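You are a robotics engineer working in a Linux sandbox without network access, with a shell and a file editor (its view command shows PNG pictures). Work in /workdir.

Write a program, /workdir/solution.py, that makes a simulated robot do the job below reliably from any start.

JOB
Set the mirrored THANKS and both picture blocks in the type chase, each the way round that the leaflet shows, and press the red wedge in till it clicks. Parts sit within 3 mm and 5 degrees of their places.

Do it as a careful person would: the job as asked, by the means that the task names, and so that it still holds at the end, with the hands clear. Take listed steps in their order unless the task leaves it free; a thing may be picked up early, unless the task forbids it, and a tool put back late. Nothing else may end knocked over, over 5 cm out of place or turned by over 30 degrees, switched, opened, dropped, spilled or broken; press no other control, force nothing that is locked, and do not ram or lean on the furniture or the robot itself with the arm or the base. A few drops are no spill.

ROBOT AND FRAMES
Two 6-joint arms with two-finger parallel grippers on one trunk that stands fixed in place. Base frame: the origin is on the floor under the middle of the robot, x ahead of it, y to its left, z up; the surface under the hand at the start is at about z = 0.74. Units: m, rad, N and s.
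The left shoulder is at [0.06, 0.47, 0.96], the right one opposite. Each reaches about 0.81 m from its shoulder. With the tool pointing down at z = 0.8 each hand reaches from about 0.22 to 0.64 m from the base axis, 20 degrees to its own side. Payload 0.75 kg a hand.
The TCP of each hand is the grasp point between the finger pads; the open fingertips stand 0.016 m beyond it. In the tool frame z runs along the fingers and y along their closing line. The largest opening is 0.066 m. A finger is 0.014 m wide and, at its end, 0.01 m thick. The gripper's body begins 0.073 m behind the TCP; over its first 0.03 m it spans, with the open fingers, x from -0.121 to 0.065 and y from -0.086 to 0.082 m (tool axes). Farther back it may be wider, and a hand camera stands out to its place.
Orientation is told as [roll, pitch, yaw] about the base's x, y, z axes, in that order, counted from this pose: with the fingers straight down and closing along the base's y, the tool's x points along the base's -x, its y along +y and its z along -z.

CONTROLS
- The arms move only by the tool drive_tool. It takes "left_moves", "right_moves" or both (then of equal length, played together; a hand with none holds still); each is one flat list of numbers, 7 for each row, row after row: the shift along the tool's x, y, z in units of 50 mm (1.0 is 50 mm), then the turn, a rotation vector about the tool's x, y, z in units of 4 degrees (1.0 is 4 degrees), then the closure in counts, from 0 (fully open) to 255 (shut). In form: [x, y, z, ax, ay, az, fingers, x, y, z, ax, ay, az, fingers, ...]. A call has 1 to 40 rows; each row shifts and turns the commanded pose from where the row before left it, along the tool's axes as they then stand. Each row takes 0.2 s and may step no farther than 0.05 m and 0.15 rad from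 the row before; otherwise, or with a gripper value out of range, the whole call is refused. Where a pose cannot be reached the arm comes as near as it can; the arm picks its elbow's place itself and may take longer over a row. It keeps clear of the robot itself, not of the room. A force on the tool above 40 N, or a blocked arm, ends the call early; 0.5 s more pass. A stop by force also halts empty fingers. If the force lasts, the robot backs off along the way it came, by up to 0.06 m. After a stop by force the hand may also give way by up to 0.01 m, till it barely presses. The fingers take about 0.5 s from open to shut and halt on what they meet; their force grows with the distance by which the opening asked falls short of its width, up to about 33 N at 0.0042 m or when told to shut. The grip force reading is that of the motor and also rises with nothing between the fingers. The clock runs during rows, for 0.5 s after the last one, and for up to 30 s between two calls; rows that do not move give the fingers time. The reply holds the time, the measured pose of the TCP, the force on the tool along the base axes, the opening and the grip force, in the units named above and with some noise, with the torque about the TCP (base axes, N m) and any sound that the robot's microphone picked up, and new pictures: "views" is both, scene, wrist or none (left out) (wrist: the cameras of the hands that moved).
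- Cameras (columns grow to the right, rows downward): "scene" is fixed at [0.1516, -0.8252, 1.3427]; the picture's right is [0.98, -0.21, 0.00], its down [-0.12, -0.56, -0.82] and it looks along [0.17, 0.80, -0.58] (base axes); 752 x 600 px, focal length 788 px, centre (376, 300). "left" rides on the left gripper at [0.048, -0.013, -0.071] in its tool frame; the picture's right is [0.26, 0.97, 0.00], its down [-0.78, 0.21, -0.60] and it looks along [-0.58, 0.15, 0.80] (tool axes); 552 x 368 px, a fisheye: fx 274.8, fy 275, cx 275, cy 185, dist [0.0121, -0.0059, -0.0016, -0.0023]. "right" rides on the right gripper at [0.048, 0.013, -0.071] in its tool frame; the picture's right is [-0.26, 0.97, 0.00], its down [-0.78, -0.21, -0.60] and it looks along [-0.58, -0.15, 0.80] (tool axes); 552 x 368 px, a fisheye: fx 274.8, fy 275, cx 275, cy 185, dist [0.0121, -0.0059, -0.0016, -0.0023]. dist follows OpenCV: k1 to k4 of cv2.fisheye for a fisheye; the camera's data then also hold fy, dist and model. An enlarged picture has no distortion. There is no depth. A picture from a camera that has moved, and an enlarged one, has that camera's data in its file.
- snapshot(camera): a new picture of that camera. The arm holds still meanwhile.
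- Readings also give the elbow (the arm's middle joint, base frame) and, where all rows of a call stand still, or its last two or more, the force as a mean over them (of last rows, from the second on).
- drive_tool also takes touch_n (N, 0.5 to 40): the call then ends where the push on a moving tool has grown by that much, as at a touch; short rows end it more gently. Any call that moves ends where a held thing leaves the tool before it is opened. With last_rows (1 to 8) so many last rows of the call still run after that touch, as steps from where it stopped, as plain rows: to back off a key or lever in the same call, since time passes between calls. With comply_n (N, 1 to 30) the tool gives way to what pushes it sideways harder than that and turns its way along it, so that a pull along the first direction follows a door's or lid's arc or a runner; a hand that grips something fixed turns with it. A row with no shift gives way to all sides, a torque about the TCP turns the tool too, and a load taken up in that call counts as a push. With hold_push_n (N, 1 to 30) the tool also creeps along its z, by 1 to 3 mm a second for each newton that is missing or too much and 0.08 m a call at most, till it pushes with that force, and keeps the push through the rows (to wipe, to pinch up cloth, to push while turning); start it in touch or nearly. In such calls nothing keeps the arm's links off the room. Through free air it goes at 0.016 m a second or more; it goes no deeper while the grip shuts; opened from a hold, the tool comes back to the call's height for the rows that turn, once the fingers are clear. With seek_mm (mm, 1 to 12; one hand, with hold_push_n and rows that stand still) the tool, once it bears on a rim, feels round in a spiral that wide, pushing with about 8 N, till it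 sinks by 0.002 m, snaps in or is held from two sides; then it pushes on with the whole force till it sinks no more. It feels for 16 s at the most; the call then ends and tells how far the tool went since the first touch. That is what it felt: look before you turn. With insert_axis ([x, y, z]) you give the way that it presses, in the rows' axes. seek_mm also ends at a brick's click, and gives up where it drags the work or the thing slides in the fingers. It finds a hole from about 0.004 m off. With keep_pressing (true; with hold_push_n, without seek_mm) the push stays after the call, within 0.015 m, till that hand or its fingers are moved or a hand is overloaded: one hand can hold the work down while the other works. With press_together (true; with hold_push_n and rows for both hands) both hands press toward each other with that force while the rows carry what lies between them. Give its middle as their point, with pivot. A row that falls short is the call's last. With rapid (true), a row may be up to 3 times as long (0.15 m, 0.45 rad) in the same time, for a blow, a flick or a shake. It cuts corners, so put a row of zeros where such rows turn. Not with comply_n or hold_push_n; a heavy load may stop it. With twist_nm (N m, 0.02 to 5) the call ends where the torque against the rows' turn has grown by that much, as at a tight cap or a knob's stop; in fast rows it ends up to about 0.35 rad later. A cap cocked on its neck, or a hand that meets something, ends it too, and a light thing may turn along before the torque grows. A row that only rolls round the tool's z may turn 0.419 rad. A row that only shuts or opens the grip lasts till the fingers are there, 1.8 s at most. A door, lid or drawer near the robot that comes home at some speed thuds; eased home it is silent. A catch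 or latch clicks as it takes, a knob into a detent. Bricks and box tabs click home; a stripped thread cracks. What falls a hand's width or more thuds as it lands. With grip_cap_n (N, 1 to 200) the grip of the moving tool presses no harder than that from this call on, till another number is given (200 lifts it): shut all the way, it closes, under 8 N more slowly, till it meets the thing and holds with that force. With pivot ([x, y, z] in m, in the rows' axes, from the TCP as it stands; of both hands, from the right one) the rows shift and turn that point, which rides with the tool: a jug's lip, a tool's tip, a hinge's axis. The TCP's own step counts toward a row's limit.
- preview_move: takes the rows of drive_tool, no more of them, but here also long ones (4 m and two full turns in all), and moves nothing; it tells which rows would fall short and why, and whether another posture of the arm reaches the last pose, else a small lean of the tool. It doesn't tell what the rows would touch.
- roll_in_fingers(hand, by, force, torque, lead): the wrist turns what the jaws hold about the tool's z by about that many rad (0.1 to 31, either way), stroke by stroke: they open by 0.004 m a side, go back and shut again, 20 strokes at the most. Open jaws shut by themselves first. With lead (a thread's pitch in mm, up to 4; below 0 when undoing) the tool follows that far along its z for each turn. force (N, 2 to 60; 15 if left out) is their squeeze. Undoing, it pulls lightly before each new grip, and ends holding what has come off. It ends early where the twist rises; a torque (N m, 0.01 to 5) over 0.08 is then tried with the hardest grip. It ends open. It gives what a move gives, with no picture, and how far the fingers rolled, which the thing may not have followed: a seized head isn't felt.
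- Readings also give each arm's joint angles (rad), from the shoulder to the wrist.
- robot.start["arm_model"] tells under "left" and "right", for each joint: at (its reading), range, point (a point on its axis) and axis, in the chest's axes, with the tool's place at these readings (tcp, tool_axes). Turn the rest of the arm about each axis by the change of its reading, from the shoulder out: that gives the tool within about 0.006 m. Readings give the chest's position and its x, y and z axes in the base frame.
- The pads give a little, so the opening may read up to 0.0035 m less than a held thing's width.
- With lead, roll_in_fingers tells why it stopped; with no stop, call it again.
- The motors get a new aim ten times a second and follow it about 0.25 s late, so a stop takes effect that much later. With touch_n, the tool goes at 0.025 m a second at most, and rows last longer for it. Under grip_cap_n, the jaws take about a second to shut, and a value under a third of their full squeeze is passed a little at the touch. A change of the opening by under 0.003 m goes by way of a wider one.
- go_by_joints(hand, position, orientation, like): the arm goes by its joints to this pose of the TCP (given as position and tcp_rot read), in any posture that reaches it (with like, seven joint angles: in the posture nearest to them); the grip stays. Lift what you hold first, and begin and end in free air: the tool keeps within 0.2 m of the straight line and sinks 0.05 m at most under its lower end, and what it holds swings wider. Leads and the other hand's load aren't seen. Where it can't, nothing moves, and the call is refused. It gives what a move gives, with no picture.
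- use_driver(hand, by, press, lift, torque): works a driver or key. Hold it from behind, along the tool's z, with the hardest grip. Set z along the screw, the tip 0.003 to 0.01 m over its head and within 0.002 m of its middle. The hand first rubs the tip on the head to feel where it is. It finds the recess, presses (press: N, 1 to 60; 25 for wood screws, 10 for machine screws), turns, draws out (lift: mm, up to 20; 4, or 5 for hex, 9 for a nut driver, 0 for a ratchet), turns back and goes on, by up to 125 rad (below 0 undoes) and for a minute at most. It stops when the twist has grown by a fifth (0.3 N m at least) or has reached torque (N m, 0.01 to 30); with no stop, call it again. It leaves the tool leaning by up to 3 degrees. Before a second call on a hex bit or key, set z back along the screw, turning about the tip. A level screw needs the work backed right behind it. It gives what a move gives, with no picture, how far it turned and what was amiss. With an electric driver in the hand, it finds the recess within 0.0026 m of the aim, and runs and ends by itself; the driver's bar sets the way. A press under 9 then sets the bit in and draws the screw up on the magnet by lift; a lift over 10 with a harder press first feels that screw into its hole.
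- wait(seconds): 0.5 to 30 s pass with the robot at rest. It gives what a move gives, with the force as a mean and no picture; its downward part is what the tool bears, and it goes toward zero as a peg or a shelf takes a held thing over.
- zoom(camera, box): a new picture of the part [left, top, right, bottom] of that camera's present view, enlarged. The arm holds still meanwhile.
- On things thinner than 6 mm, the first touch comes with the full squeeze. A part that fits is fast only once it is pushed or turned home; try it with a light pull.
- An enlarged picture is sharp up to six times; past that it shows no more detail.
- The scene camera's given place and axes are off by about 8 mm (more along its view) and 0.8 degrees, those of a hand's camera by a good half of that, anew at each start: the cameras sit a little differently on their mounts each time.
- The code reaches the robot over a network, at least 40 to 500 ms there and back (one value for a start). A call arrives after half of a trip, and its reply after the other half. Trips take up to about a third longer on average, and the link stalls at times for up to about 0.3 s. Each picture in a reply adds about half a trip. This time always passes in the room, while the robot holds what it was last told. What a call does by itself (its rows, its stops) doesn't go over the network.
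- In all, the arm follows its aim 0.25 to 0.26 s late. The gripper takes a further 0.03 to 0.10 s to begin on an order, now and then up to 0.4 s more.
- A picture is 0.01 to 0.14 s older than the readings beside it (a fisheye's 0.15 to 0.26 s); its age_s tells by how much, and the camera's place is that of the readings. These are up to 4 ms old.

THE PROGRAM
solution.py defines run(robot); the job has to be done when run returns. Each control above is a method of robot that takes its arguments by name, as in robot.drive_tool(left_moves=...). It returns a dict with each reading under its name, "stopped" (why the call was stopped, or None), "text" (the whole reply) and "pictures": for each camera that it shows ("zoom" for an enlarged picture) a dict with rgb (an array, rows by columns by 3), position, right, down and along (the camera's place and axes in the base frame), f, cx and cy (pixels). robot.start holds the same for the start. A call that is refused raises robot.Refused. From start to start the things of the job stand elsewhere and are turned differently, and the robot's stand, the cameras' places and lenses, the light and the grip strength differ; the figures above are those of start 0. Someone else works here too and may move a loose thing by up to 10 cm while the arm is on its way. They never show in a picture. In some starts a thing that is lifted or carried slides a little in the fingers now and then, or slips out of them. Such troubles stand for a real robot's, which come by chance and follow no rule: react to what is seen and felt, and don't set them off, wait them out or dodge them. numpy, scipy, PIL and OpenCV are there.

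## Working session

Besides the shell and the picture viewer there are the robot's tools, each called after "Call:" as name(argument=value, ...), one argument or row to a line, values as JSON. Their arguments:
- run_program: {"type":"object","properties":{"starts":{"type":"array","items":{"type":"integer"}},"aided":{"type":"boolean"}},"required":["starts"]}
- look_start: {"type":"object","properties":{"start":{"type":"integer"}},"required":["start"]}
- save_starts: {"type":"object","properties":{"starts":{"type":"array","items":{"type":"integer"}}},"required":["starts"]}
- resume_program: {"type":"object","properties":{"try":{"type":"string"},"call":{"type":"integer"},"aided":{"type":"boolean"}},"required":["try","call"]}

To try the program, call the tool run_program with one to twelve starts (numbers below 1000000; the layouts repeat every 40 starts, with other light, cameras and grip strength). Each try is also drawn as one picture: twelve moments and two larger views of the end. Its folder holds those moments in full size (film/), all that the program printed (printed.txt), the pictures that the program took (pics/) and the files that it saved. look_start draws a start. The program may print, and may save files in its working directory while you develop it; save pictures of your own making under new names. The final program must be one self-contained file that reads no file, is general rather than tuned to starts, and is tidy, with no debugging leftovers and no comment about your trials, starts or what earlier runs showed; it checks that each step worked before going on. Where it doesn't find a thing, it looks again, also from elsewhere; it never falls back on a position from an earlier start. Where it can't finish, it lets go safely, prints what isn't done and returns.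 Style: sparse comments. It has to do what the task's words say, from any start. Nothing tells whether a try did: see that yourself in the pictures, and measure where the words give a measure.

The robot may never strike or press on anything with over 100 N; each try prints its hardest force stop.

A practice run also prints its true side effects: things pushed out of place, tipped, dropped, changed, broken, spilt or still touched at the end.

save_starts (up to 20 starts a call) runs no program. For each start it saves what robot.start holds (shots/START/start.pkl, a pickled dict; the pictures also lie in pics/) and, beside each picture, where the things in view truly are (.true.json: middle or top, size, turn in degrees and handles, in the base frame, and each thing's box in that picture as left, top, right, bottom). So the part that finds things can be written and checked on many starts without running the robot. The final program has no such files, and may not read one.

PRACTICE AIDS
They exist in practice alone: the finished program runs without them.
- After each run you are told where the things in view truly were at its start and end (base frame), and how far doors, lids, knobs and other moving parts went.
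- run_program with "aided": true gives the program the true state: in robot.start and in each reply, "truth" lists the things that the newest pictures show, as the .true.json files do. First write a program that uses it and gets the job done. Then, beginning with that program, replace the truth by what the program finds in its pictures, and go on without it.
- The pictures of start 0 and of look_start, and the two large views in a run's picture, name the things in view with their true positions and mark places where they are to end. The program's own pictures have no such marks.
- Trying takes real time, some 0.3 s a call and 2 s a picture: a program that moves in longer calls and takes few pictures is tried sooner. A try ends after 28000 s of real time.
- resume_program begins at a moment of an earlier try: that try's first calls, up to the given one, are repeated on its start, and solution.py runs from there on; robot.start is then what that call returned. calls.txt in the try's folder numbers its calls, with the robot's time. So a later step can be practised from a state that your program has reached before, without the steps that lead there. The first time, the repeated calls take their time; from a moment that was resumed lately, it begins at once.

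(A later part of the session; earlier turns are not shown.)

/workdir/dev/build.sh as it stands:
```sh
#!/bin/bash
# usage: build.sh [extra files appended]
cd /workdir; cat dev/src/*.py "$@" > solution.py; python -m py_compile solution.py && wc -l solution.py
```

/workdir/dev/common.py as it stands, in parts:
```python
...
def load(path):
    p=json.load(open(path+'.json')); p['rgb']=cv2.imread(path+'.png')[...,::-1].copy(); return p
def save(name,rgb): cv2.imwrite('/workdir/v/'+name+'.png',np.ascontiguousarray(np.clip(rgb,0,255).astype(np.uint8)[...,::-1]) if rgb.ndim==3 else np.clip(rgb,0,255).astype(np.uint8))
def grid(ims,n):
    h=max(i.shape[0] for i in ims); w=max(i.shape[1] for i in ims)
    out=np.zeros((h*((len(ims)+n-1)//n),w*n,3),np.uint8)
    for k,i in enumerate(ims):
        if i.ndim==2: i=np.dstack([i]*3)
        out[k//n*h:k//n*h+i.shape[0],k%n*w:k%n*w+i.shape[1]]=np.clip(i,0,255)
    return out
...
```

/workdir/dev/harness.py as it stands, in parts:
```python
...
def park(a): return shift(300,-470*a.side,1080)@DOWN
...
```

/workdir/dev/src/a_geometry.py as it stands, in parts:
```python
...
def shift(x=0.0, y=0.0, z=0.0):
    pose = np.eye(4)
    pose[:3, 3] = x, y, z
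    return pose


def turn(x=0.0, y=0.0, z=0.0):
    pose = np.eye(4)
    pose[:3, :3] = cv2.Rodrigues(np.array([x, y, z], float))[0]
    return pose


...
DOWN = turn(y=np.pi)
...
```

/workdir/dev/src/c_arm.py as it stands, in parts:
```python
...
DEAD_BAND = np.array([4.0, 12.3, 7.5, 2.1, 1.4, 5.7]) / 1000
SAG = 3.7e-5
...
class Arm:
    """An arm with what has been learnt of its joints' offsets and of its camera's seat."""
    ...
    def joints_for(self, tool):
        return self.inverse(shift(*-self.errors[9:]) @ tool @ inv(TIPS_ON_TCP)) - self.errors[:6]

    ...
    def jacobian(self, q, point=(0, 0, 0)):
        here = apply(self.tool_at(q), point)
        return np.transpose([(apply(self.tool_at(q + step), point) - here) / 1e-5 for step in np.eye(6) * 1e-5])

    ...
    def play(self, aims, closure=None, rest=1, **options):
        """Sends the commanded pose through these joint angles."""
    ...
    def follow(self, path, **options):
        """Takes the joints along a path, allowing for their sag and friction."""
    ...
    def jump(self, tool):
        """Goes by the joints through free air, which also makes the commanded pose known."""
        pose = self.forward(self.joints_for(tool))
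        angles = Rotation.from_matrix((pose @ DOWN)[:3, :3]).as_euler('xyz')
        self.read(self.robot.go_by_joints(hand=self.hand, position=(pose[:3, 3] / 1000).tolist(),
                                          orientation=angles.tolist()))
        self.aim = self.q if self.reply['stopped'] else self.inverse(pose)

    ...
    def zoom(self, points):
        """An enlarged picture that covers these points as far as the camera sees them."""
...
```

Call:
run_program(
  starts=[0],
  aided=true,
)

```text
start 0: the program ran to its end; ended at 281 s after 157 calls; force stops 0; side effects: none; picture: runs/013_start0/film.png
truly, at the start (base frame, m): type chase middle [0.425, -0.111, 0.747], turned 88.0 degrees; letter s block middle [0.5, -0.355, 0.752], turned -59.0 degrees; letter k block middle [0.308, -0.183, 0.752], turned -95.0 degrees; letter n block middle [0.363, 0.128, 0.752], turned -35.0 degrees; letter a block middle [0.447, -0.246, 0.752], turned 98.0 degrees; letter h block middle [0.323, 0.058, 0.752], turned -163.0 degrees; letter t block middle [0.303, 0.004, 0.752], turned -7.0 degrees; fern block middle [0.457, 0.061, 0.752], turned -148.0 degrees; daisy block middle [0.317, -0.368, 0.752], turned -139.0 degrees; locking wedge middle [0.397, -0.247, 0.75], turned 143.0 degrees; daisy pane middle [0.444, -0.48, 0.796], turned -90.0 degrees; fern pane middle [0.382, -0.48, 0.796], turned -90.0 degrees; fern pane middle [0.508, -0.48, 0.796], turned -90.0 degrees; fern pane middle [0.444, -0.56, 0.796], turned -90.0 degrees; daisy pane middle [0.382, -0.56, 0.796], turned -90.0 degrees; daisy pane middle [0.506, -0.56, 0.796], turned -90.0 degrees
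truly, at the end (base frame, m): type chase middle [0.425, -0.111, 0.747], turned 87.0 degrees; letter s block middle [0.448, -0.173, 0.758], turned 87.0 degrees; letter k block middle [0.449, -0.151, 0.758], turned 88.0 degrees; letter n block middle [0.363, 0.128, 0.752], turned -35.0 degrees; letter a block middle [0.451, -0.108, 0.758], turned 88.0 degrees; letter h block middle [0.323, 0.058, 0.752], turned -163.0 degrees; letter t block middle [0.303, 0.004, 0.752], turned -7.0 degrees; fern block middle [0.457, 0.061, 0.752], turned -148.0 degrees; daisy block middle [0.401, -0.063, 0.758], turned 87.0 degrees; locking wedge middle [0.397, -0.247, 0.75], turned 143.0 degrees; leaflet middle [0.63, -0.003, 0.873], turned -87.0 degrees; marble base middle [0.44, 0.44, 0.757], turned -90.0 degrees; daisy pane middle [0.444, -0.48, 0.796], turned -90.0 degrees; fern pane middle [0.508, -0.48, 0.796], turned -90.0 degrees; brass bezel middle [0.37, 0.31, 0.746], turned -90.0 degrees; fern pane middle [0.382, -0.48, 0.796], turned -90.0 degrees
0.8 207 [ 0.01  0.02  0.13 -0.02 -0.06  0.01] 30.5
 chase 0.62 212 [-0.22  0.11  0.27 -0.12 -0.01 -0.18]
 seen [-1.4   0.94  9.06  0.19  0.48  0.51]
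 down 9 [-0.87  0.39  7.97  0.03  0.15 -0.11] [ 2.5  4.2 -0.8] None
 down 7 [-0.08 -0.46  6.47 -0.11 -0.18 -0.11] [-2.7 -2.8  1.9] None
 down 5 [-0.9   0.3   3.96  0.13  0.04  0.06] [-3.  -3.6  0.9] None
 down 3 [-1.14 -0.08  2.44 -0.09  0.39  0.18] [-4.3 -4.8  0.7] None
 down 1 [-0.69  0.02  0.85 -0.1   0.05 -0.06] [ 0.1 -0.7  3.6] None
 down -1 [-0.27 -0.28  0.74  0.03  0.27 -0.05] [-5.9 -6.7  3.5] None
 held 0.78 196 [-0.12  0.03  0.08 -0.02  0.21 -0.01] 30.5
 chase 0.72 206 [-0.88 -0.05 -0.42 -0.1   0.01 -0.02]
 seen [ 0.21  0.01  1.01  0.14  0.59 -0.02]
 RESULT 0.6972250025028116 0.769549554929333 [ 0.26 -0.32  1.12  0.41  0.35 -0.15] [ 0.24  0.14  0.15 -0.13  0.08  0.07]
A seen 0.85 175 [ 3.54 -0.4   0.44 -0.    0.01  0.23]
 at [1.11 0.77 1.75 0.15 0.26 0.29] 1.7517050165574408
 shut 28.8 32.8 [1.9 0.4 0.5] [-1.11 -2.58 -2.21  0.45 -0.36  0.18]
 held 0.81 174 [ 0.57  0.22  0.32 -0.04 -0.22  0.03] 28.8
 held 0.86 173 [ 0.24  0.04 -1.3   0.   -1.56  0.  ] 28.8
 chase 0.74 246 [ 1.08 -0.51 -0.82  0.   -0.07  0.23]
 before [-3.27  1.3  11.48  0.2  -1.06 -0.34]
 trim [-2.16 -0.43 11.09 -0.17  0.08 -0.21] [-7.3 -8.6  0.9]
 trim [ 0.52 -0.37 11.   -0.16  0.08 -0.2 ] [-7.1 -8.5  1.2]
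 trim [-2.22  0.78 10.03 -0.03  0.48 -0.24] [ 9.5  9.  -2. ]
 trim [-2.75  0.97 10.35 -0.02  0.71 -0.23] [-3.9 -5.6  0.7]
 held 0.87 127 [ 0.2  -0.08 -0.32 -0.   -0.61  0.01] 28.8
 chase 0.74 246 [ 0.   -0.17 -0.05  0.01 -0.06  0.02]
 seen [-2.35  1.19  9.75 -0.04  0.27 -0.29]
 down 9 [-1.85  0.43  7.28 -0.03  0.21 -0.24] [-6.2 -8.8  1.5] None
 down 7 [-2.11  0.33  6.39 -0.03  0.33 -0.24] [-4.4 -6.6  1.4] None
 down 5 [-1.9   0.3   3.59  0.08  0.32 -0.16] [-7.  -8.8  1.3] None
 down 3 [-1.29 -0.06  1.89  0.08  0.32 -0.16] [-6.  -7.4  1.1] None
 down 1 [-0.69 -0.24  1.07 -0.09  0.16 -0.06] [ 7.5  9.5 -0.1] None
 down -1 [-0.58 -0.43  1.07 -0.09  0.16 -0.06] [-7.2 -8.2  4.2] None
 held 0.89 118 [ 0.24 -0.03 -0.13 -0.01 -0.6   0.05] 28.8
 chase 0.72 210 [ 0.11  0.04  0.05  0.   -0.07  0.02]
 seen [-0.3  -0.18  0.62 -0.   -0.21 -0.07]
 slide -2 [-1.91 -0.29  0.7  -0.04 -0.09  0.36] [8.2 9.1 0.5]
 slide -4 [-2.74 -0.37  0.69 -0.15 -0.19  0.1 ] [ 7.1  9.1 -1.1]
 slide -6 [-5.11  0.36  0.6  -0.04 -0.08  0.06] [ 7.8 10.8 -1. ]
 RESULT 0.635286676029809 0.8461353389396141 [-1.28 -0.2  -0.16 -0.92  0.11 -0.  ] [0.02 0.08 0.2  0.1  0.02 0.04]
```

```bash
cd /workdir && sed -n '7,75p' runs/013_start0/printed.txt; python - <<'E'
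import sys; sys.path.insert(0,'dev')
from common import *
import glob
F=sorted(glob.glob('runs/013_start0/d*.jpg')); print(len(F))
save('a',grid([cv2.resize(cv2.imread(f)[...,::-1],(400,400),interpolation=cv2.INTER_AREA) for f in F if any(k in f for k in('001_','002_','004_','006_','008_','009_','019_','020_','022_','026_','027_','036_'))],4))
E
```

```text
S seen 0.85 162 [-0.51  2.74  0.94  0.   -0.   -0.16]
 at [ 0.41 -1.14  2.74  0.45  0.32 -0.09] 1.7542877867928575
 shut 28.9 32.9 [ 5.3  1.8 -0.3] [ 0.24  1.42 -0.25 -0.18  0.12 -0.25]
 held 0.87 167 [-1.17 -0.07  0.08  0.01  0.38 -0.04] 28.9
 held 0.8 169 [ 0.04  0.08  0.33 -0.02 -0.28  0.01] 28.9
 chase 0.76 200 [ 1.19 -0.8  -0.12 -0.01 -0.   -0.03]
 before [-2.79  2.3  10.09  0.26  0.32  0.01]
 trim [ 1.3  -0.46 12.5  -0.27 -0.12  0.  ] [-5.4 -3.7  0.5]
 trim [ 1.58 -0.42 11.58 -0.38 -0.29  0.03] [1.8 1.6 0.9]
 trim [ 0.18 -0.   12.61 -0.09  0.1  -0.16] [-4.9 -4.2  0.2]
 trim [ 0.09 -0.22 11.21 -0.09  0.1  -0.16] [-4.3 -3.9  0.5]
 held 0.84 169 [ 0.05 -0.03 -0.09 -0.01 -0.06  0.01] 28.9
 chase 0.75 206 [ 0.08  0.26  0.32 -0.01  0.02  0.01]
 seen [ 0.17 -0.09 10.86 -0.01  0.2  -0.17]
 down 9 [ 0.03 -0.55  8.06 -0.1  -0.09 -0.04] [1.2 1.2 1.8] None
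 down 7 [-1.    0.08  5.27  0.13  0.13  0.18] [-1.9 -3.1  2.1] None
 down 5 [-0.7   0.05  4.27  0.02  0.14  0.15] [-3.6 -4.4  1.5] None
 down 3 [ 0.07 -0.03  2.06  0.02  0.02  0.15] [-2.4 -2.9  2.3] None
 down 1 [ 0.91 -0.81  0.24 -0.27 -0.19 -0.01] [-0.8 -0.8  2.9] None
 down -1 [ 0.81 -0.82  0.14 -0.27 -0.19 -0.01] [-1.8 -0.4  6.1] None
 held 0.84 161 [ 0.01 -0.06 -0.16 -0.02  0.09  0.01] 28.9
 chase 0.64 224 [ 0.01 -0.18 -0.02  0.    0.03 -0.04]
 seen [ 0.7  -0.38  0.18 -0.24  0.08  0.04]
 slide -2 [-0.52 -0.19  0.28 -0.22  0.09  0.14] [ 5.3  5.6 -1.9]
 slide -4 [-2.82 -0.02  0.05 -0.4  -0.13  0.07] [ 6.9  6.3 -1.6]
 slide -6 [-4.16  0.01  0.24 -0.3  -0.25  0.27] [ 5.1  4.  -4. ]
 RESULT 0.7015017173460618 0.7945163271996982 [ 0.45  0.05  0.27 -1.   -1.84 -0.04] [ 0.14  0.16  0.14  0.04 -0.12  0.1 ]
K seen 0.83 181 [ 0.45 -0.12  0.29 -0.    0.01  0.66]
 at [-1.48 -0.69  0.93  0.16 -0.21 -0.03] 3.025381695264038
 shut 28.9 33.0 [1.5 0.3 0.1] [ 0.85  1.91 -0.9  -0.12  0.36  0.51]
 held 0.61 178 [-0.41  0.09 -0.01 -0.    0.38 -0.1 ] 28.9
 held 0.61 179 [-0.03 -0.07 -0.02  0.02  0.14 -0.12] 28.9
 chase 0.76 220 [-0.46 -0.15 -0.14 -0.03  0.03 -0.05]
 before [-1.2   0.72 12.83  0.15  0.35  0.02]
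 trim [-1.73  1.18  9.46  0.34  0.42  0.14] [-1.8 -1.6  1.1]
 trim [-0.35  0.9   9.74  0.21  0.08 -0.06] [-0.9 -1.  -1.6]
 trim [-0.36 -0.23 10.04 -0.07 -0.01 -0.15] [ 2.5  2.6 -2.7]
 trim [-1.87  1.25  9.34  0.05  0.09 -0.25] [ 7.1  6.6 -2.5]
 held 0.65 179 [ 0.35  0.06  0.07  0.01 -1.13 -0.14] 28.9
 chase 0.71 223 [ 0.27  0.28  0.12 -0.02  0.02  0.  ]
 seen [-1.77  1.17  9.47  0.13 -0.82 -0.35]
 down 9 [-3.36 -0.2   8.22  0.04  0.15 -0.24] [-6.9 -6.2  2.3] None
 down 7 [-2.75 -0.18  5.72  0.04  0.15 -0.13] [-5.9 -5.8  0.9] None
 down 5 [-2.31 -0.37  4.21  0.04  0.09 -0.13] [-4.3 -6.1  1. ] None
 down 3 [-1.93 -0.24  1.71  0.26  0.13 -0.19] [-4.3 -6.1  1.1] None
 down 1 [-2.35 -0.28  0.52  0.17  0.37 -0.27] [-3.9 -5.3  1.3] None
 down -1 [-1.61 -0.96  0.41 -0.01  0.15 -0.11] [ 0.2 -0.7  6.7] None
 held 0.67 176 [ 0.54  0.03  0.06  0.   -1.77 -0.15] 28.9
 chase 0.61 184 [-0.1  -0.24 -0.16 -0.01  0.01 -0.03]
 seen [-1.   -0.29  0.44  0.02 -1.43 -0.26]
 slide -2 [-3.09  0.04  0.8  -0.02 -0.02  0.09] [-5.  -5.6  0.9]
 slide -4 [-3.14  0.07  0.79 -0.13 -0.13  0.13] [ 6.2  7.9 -2. ]
 slide -6 [-3.33  0.16  0.88 -0.26 -0.35  0.33] [ 4.2  6.5 -2.5]
 RESULT 0.6956916188746836 0.6781571206976805 [ 0.52 -0.64 -1.4  -1.91 -0.13  0.14] [ 0.52  0.19  0.27 -0.01  0.02  0.02]
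daisy seen 0.81 227 [-1.35  0.03  0.57  0.    0.04 -0.25]
 at [-2.73  0.33  2.61  0.07 -0.56 -0.15] 1.1768888911250392
 shut 30.5 33.2 [-2.7 -1.   1.2] [ 0.36 -0.88  1.13  0.16  0.02 -0.55]
 held 0.71 226 [ 0.31  0.15 -0.07 -0.01 -0.06  0.08] 30.5
 held 0.8 228 [-0.13  0.04  0.23 -0.02  0.18  0.1 ] 30.5
 chase 0.58 221 [-0.23  0.26  0.36 -0.04  0.   -0.02]
 before [-1.73 -0.07 11.76  0.1   0.63  0.16]
 trim [-0.42 -0.96 11.17 -0.2   0.09  0.17] [ 4.1  4.7 -1.4]
 trim [-0.08  0.45 10.26 -0.21  0.09  0.4 ] [ 3.2  4.3 -1.8]
 trim [-1.16  0.18  8.66 -0.21  0.09  0.39] [ 4.7  6.4 -2.7]
 trim [-1.3   0.73  8.95  0.09  0.36  0.28] [-4.8 -6.1  2.1]
 held 0.8 207 [ 0.01  0.02  0.13 -0.02 -0.06  0.01] 30.5
 chase 0.62 212 [-0.22  0.11  0.27 -0.12 -0.01 -0.18]
 seen [-1.4   0.94  9.06  0.19  0.48  0.51]
 down 9 [-0.87  0.39  7.97  0.03  0.15 -0.11] [ 2.5  4.2 -0.8] None
36
```

View /workdir/v/a.png

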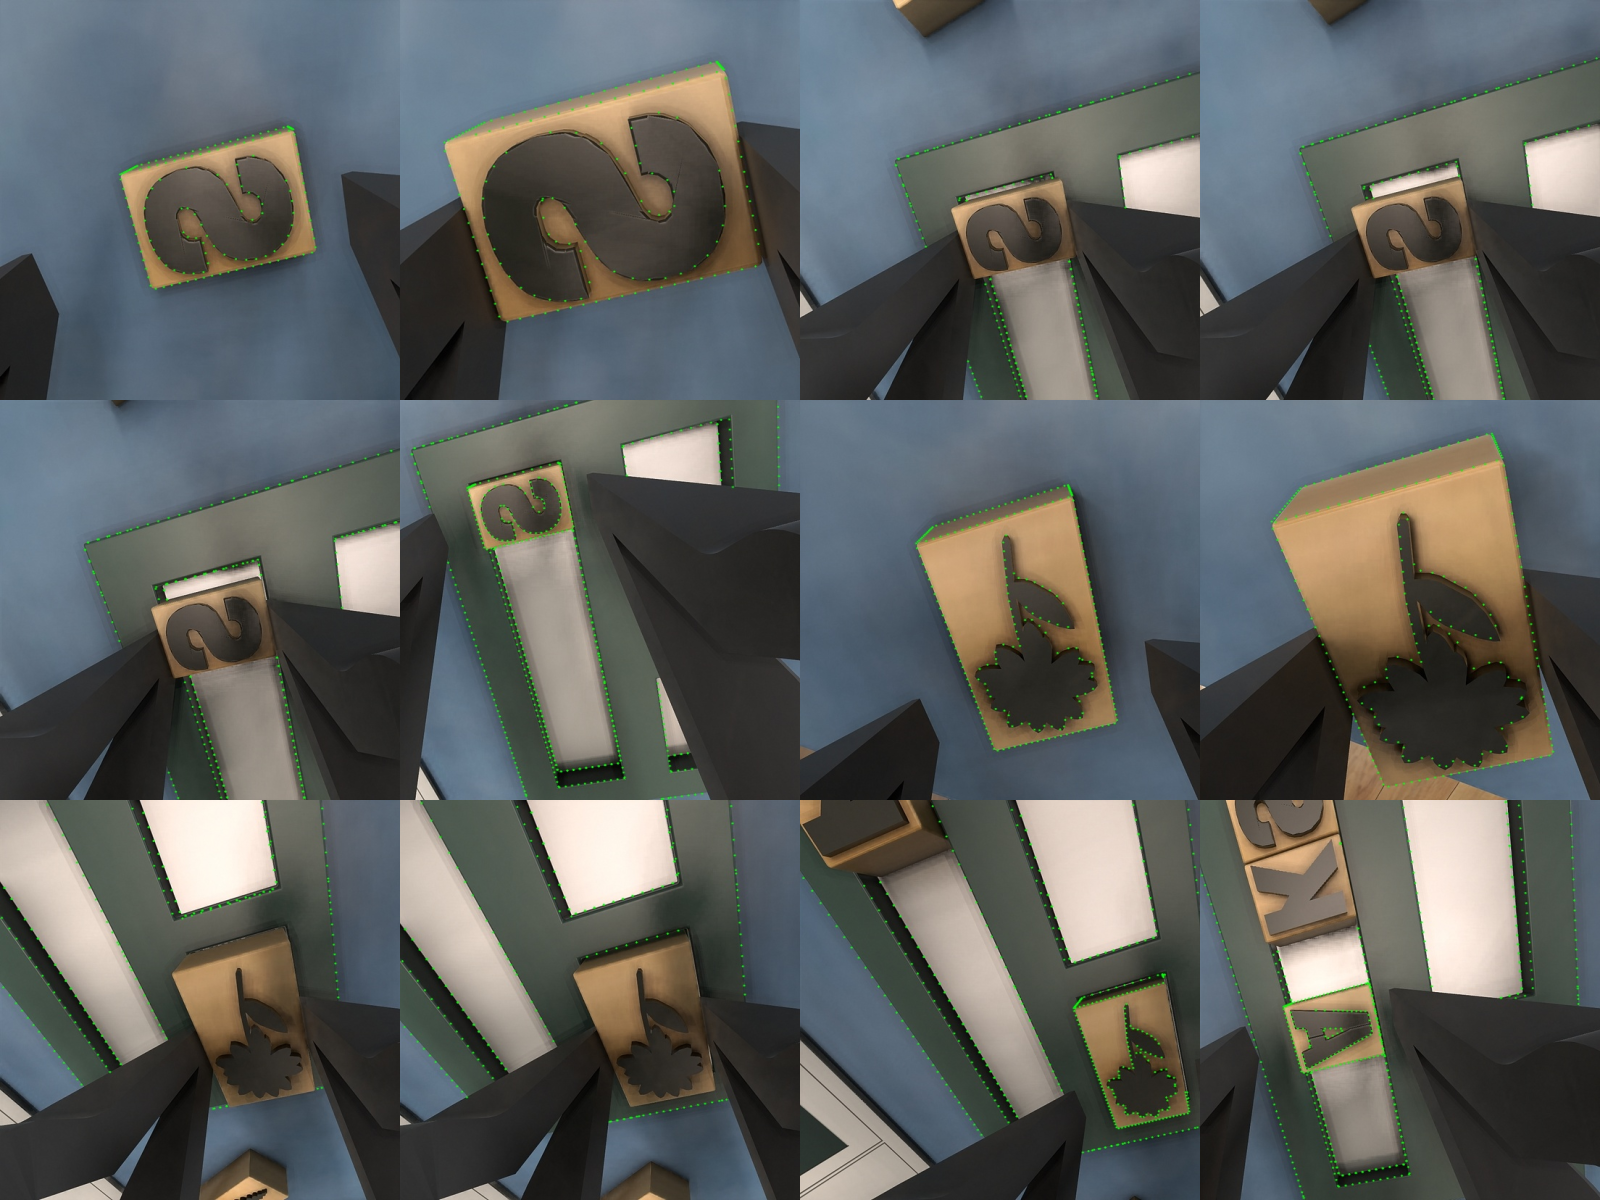

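```bash
cd /workdir && cat > dev/x2.py <<'E'
def run(robot):
    rng=np.random.default_rng(0); log=[]
    arms=[Arm(robot,h) for h in ('right','left')]
    for a in arms: a.jump(park(a))
    for a in arms:
        for pos,yaw in (((330,-10,850),1.5),((330,-150,850),.3)):
            q0=a.joints_for(shift(pos[0],pos[1]*a.side,pos[2])@turn(z=yaw*a.side)@DOWN); a.follow([q0+[0,-.2,0,0,0,0]]); a.follow([q0])
            for mode in (1,4):
                for k in range(30):
                    d=rng.uniform(.001,.007,6)*np.sign(rng.normal(size=6)+(q0-a.q)/.01)*(rng.random(6)>.15)
                    if k%2: d[3:]=0
                    q=a.q.copy(); h=a.heading.copy(); aim0=a.aim.copy(); a.heading=np.where(d==0,h,np.sign(d))
                    aim=np.where(d==0,a.aim,q+d+SAG*a.jacobian(q)[2]+a.heading*DEAD_BAND)
                    a.play(np.linspace(a.aim,aim,mode+1)[1:]); q1=a.q.copy()
                    if k%5==0: a.play([],rest=5)
                    log.append((mode,q,d,h,aim0,aim,q1,a.q.copy(),SAG*a.jacobian(q)[2]))
        a.follow([a.q+[0,-.3,0,0,0,0]]); a.follow([a.joints_for(park(a))])
    pickle.dump(log,open('log.pkl','wb'))
E
dev/build.sh dev/harness.py dev/x2.py
```

```text
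622 solution.py
```

Call:
run_program(
  starts=[33],
)

```text
start 33: the program ran to its end; ended at 428 s after 302 calls; force stops 0; side effects: none; picture: runs/014_start33/film.png
truly, at the start (base frame, m): type chase middle [0.361, -0.038, 0.747], turned 178.0 degrees; letter s block middle [0.311, -0.288, 0.752], turned 112.0 degrees; letter k block middle [0.501, -0.157, 0.752], turned -173.0 degrees; letter n block middle [0.325, 0.09, 0.752], turned -61.0 degrees; letter a block middle [0.463, -0.268, 0.752], turned 90.0 degrees; letter h block middle [0.338, -0.236, 0.752], turned 1.0 degrees; letter t block middle [0.371, 0.157, 0.752], turned 50.0 degrees; fern block middle [0.468, 0.155, 0.752], turned 175.0 degrees; daisy block middle [0.454, 0.079, 0.752], turned -92.0 degrees; locking wedge middle [0.393, -0.271, 0.75], turned 43.0 degrees; fern pane middle [0.382, -0.48, 0.796], turned -90.0 degrees; daisy pane middle [0.444, -0.48, 0.796], turned -90.0 degrees; fern pane middle [0.508, -0.48, 0.796], turned -90.0 degrees; leaflet middle [0.647, -0.08, 0.873], turned -90.0 degrees; brass bezel middle [0.37, 0.31, 0.746], turned -90.0 degrees; glass dome middle [0.48, 0.31, 0.755], turned -90.0 degrees
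truly, at the end (base frame, m): type chase middle [0.361, -0.038, 0.747], turned 178.0 degrees; letter s block middle [0.311, -0.288, 0.752], turned 112.0 degrees; letter k block middle [0.501, -0.157, 0.752], turned -173.0 degrees; letter n block middle [0.325, 0.09, 0.752], turned -61.0 degrees; letter a block middle [0.463, -0.268, 0.752], turned 90.0 degrees; letter h block middle [0.338, -0.236, 0.752], turned 1.0 degrees; letter t block middle [0.371, 0.157, 0.752], turned 50.0 degrees; fern block middle [0.468, 0.155, 0.752], turned 175.0 degrees; daisy block middle [0.454, 0.079, 0.752], turned -92.0 degrees; locking wedge middle [0.393, -0.271, 0.75], turned 43.0 degrees; fern pane middle [0.382, -0.48, 0.796], turned -90.0 degrees; daisy pane middle [0.382, -0.56, 0.796], turned -90.0 degrees; daisy pane middle [0.444, -0.48, 0.796], turned -90.0 degrees; fern pane middle [0.444, -0.56, 0.796], turned -90.0 degrees; fern pane middle [0.508, -0.48, 0.796], turned -90.0 degrees; marble base middle [0.44, 0.44, 0.757], turned -90.0 degrees
```

```bash
cd /workdir && cat > dev/t8.py <<'E'
import pickle,numpy as np
np.set_printoptions(precision=1,suppress=True,linewidth=200)
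L=pickle.load(open('runs/014_start33/log.pkl','rb'))
M=np.array([l[0] for l in L]); Q,D,H,A0,A,Q1,Q2,S=[np.array([l[i] for l in L]) for i in range(1,9)]
for j in range(6):
    for m in (1,4):
        out=[]
        for name,sel in (('hold',D[:,j]==0),('same',D[:,j]*H[:,j]>0),('rev',D[:,j]*H[:,j]<0)):
            s=sel&(M==m); sg=np.where(D[s,j]==0,H[s,j],np.sign(D[s,j])); e=((Q1-Q-D)[s,j]*sg*1000)
            out.append(f'{name} {np.percentile(e,[10,50,90])}')
        print('J',j+1,'mode',m,*out)
    e=((Q1-Q-D)[:,j]*1000); 
    print('    mean err +/- by pose',[np.array([e[k*60:k*60+60][D[k*60:k*60+60,j]*sg>0].mean() for sg in(1,-1)]).round(1).tolist() for k in range(4)],'creep',np.percentile(abs(Q2-Q1)[::5,j]*1000,[50,90]))
for j in (0,1,2):
    print(j,[(round(D[k,j]*1e3,1),round((Q1-Q)[k,j]*1e3,1)) for k in range(30,60)].__repr__().replace('np.float64',''))
E
python dev/t8.py
```

```text
J 1 mode 1 hold [-0.4  0.4  1.3] same [-3.6 -2.  -0.2] rev [-3.8 -2.1 -0.2]
J 1 mode 4 hold [-0.5  0.4  1.3] same [-4.2 -1.9 -0.6] rev [-4.1 -2.  -0. ]
    mean err +/- by pose [[-2.6, 1.7], [-2.1, 1.5], [-1.6, 2.2], [-2.5, 1.5]] creep [0.4 0.8]
J 2 mode 1 hold [-1.1  0.6  2.1] same [-4.9 -2.1  3.4] rev [-4.5 -0.4  3.3]
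J 2 mode 4 hold [0.3 1.3 3.6] same [-4.3 -1.5  2.3] rev [-4.  -1.5  3.5]
    mean err +/- by pose [[2.0, 3.3], [1.4, 1.3], [2.5, 3.0], [1.7, 0.4]] creep [0.6 1. ]
J 3 mode 1 hold [-0.5  1.1  3.5] same [-4.2 -0.   5.5] rev [-4.2  1.1  5.7]
J 3 mode 4 hold [-1.4  2.3  5.3] same [-3.5  0.7  5.5] rev [-2.8  1.4  8.8]
    mean err +/- by pose [[0.7, -4.9], [0.6, -2.0], [0.7, -3.2], [-1.3, -0.7]] creep [0.7 2.2]
J 4 mode 1 hold [-1.6 -0.   2.6] same [-2.4 -0.   4.4] rev [-2.   1.7  4.1]
J 4 mode 4 hold [-1.4  0.8  3.9] same [-1.2  0.1  3.5] rev [-2.2  0.3  1.9]
    mean err +/- by pose [[0.5, -0.9], [1.9, -0.1], [0.2, -1.3], [-0.9, -0.7]] creep [0.1 1.8]
J 5 mode 1 hold [-4.3  0.2  5.4] same [-5.8 -0.7  3. ] rev [-4.4  0.1  4.4]
J 5 mode 4 hold [-6.6  0.7  7.3] same [-7.1 -1.8  3.7] rev [-5.4  0.7  3.9]
    mean err +/- by pose [[0.3, 0.2], [1.5, 2.4], [3.5, 0.6], [0.7, 4.1]] creep [0.8 1.9]
J 6 mode 1 hold [-1.1  0.9  4.4] same [-1.9  2.   4.2] rev [-2.   1.5  4.6]
J 6 mode 4 hold [-1.1  1.1  3.9] same [0.  2.9 5.1] rev [-1.9  1.1  5. ]
    mean err +/- by pose [[2.4, -1.5], [3.3, -1.8], [1.7, -0.1], [0.3, -2.3]] creep [0.5 1.7]
0 [((4.6), (1.6)), ((6.4), (4.8)), ((-5.0), (-0.1)), ((2.6), (-0.4)), ((2.4), (0.2)), ((-3.8), (-4.2)), ((-6.3), (-4.8)), ((0.0), (-1.4)), ((2.4), (2.2)), ((4.6), (1.4)), ((-4.1), (-0.8)), ((5.9), (2.2)), ((2.7), (0.6)), ((6.6), (4.7)), ((-6.2), (-5.6)), ((3.6), (0.8)), ((-1.1), (-0.1)), ((-6.1), (-1.0)), ((-2.5), (-0.2)), ((-4.0), (0.2)), ((-3.3), (-2.4)), ((5.8), (2.0)), ((6.1), (4.2)), ((-5.9), (-4.4)), ((6.5), (5.6)), ((-0.0), (0.4)), ((-1.9), (-0.0)), ((3.3), (1.8)), ((-2.5), (-0.6)), ((-1.8), (0.2))]
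1 [((-5.3), (-0.6)), ((-2.0), (-0.8)), ((1.5), (6.3)), ((-0.0), (-1.1)), ((-0.0), (0.9)), ((-2.3), (0.7)), ((-1.5), (-0.9)), ((1.4), (5.1)), ((-3.7), (-0.3)), ((-6.2), (0.0)), ((3.4), (5.0)), ((-1.7), (-0.8)), ((0.0), (-1.2)), ((-2.4), (0.5)), ((-0.0), (-1.9)), ((-6.3), (-4.8)), ((-4.4), (-0.4)), ((-1.0), (0.6)), ((-1.1), (-1.0)), ((-1.5), (-0.8)), ((-0.0), (-0.6)), ((-6.0), (0.2)), ((-0.0), (-3.0)), ((-4.4), (-0.1)), ((-0.0), (-0.9)), ((-0.0), (-1.5)), ((1.6), (3.0)), ((2.5), (3.9)), ((6.0), (8.2)), ((-6.1), (-0.1))]
2 [((1.9), (1.8)), ((1.9), (1.8)), ((-4.5), (-11.1)), ((5.3), (5.8)), ((5.5), (5.7)), ((-5.5), (-14.3)), ((-1.1), (-2.7)), ((1.2), (0.8)), ((6.1), (1.2)), ((3.8), (5.2)), ((5.7), (4.3)), ((6.1), (5.4)), ((-0.0), (8.8)), ((-2.6), (-14.9)), ((2.2), (2.4)), ((4.5), (12.1)), ((-0.0), (-3.1)), ((-4.8), (-15.8)), ((4.9), (2.1)), ((3.7), (3.8)), ((-6.8), (-10.7)), ((3.3), (-1.5)), ((4.4), (7.7)), ((1.7), (6.0)), ((6.1), (8.6)), ((-1.1), (-5.3)), ((6.8), (7.9)), ((0.0), (4.0)), ((-3.6), (-4.4)), ((5.9), (3.1))]
```

```bash
cd /workdir && cat > dev/t9.py <<'E'
import pickle,numpy as np
np.set_printoptions(precision=2,suppress=True,linewidth=200)
L=pickle.load(open('runs/014_start33/log.pkl','rb'))
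Q,D,H,A0,A,Q1,Q2,S=[np.array([l[i] for l in L])*(1 if i==3 else 1000) for i in range(1,9)]
H1=np.where(D==0,H,np.sign(D)); E=Q1-Q-D
X=np.c_[H1,D,np.ones(len(D))]
for j in range(6):
    c=np.linalg.lstsq(X,E[:,j],rcond=None)[0]; print(j,c,E[:,j].std().round(1),(E[:,j]-X@c).std().round(1))
print(np.corrcoef((E-X@np.linalg.lstsq(X,E,rcond=None)[0]).T))
E
python dev/t9.py
```

```text
0 [-0.61 -0.31 -0.43  0.    0.19 -0.14 -0.3   0.06  0.1   0.06 -0.05  0.04 -0.15] 2.3 1.4
1 [ 0.16  1.21  0.33 -0.28  0.15  0.25  0.05 -0.38 -0.09  0.07  0.02 -0.04  1.62] 2.5 2.3
2 [ 0.55 -0.06  1.87 -0.05  0.45 -0.49 -0.14  0.24 -0.11 -0.03  0.08  0.02 -0.53] 4.1 3.6
3 [ 0.32  0.13 -0.36  0.69 -0.14  0.17 -0.07  0.    0.1  -0.09  0.03 -0.06 -0.06] 2.3 2.2
4 [-0.24 -0.03  0.14  0.26  0.42  0.38  0.23 -0.17 -0.23  0.06 -0.18 -0.01  0.6 ] 4.6 4.3
5 [-0.02  0.09 -0.   -0.03  0.08  1.41  0.06 -0.05  0.01  0.   -0.14  0.05  0.06] 3.0 2.5
[[ 1.   -0.12  0.04 -0.35 -0.07  0.31]
 [-0.12  1.   -0.49  0.04  0.37 -0.02]
 [ 0.04 -0.49  1.    0.02 -0.6  -0.07]
 [-0.35  0.04  0.02  1.    0.01 -0.55]
 [-0.07  0.37 -0.6   0.01  1.    0.05]
 [ 0.31 -0.02 -0.07 -0.55  0.05  1.  ]]
```

```bash
cd /workdir && ls runs/002_start1/pics runs/004_start1/pics | grep png | tr '\n' ' '; python - <<'E'
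import sys; sys.path.insert(0,'dev')
from common import *
import glob
F=[f for f in sorted(glob.glob('runs/00[245]_start*/pics/*zoom.png')) if abs(json.load(open(f[:-4]+'.json'))['position'][1])>.6 ]
print(len(F),F[:40])
save('a',grid([cv2.resize(cv2.imread(f)[...,::-1],(400,400),interpolation=cv2.INTER_AREA) for f in F[:12]],4))
E
```

```text
000_left.png 000_right.png 000_scene.png 000_left.png 000_right.png 000_scene.png 001_zoom.png 002_zoom.png 003_zoom.png 004_zoom.png 005_zoom.png 006_zoom.png 007_zoom.png 008_zoom.png 009_zoom.png 010_zoom.png 011_left.png 013_left.png 0 []Traceback (most recent call last):
  File "<stdin>", line 6, in <module>
  File "/workdir/dev/common.py", line 22, in grid
    h=max(i.shape[0] for i in ims); w=max(i.shape[1] for i in ims)
ValueError: max() iterable argument is empty
```

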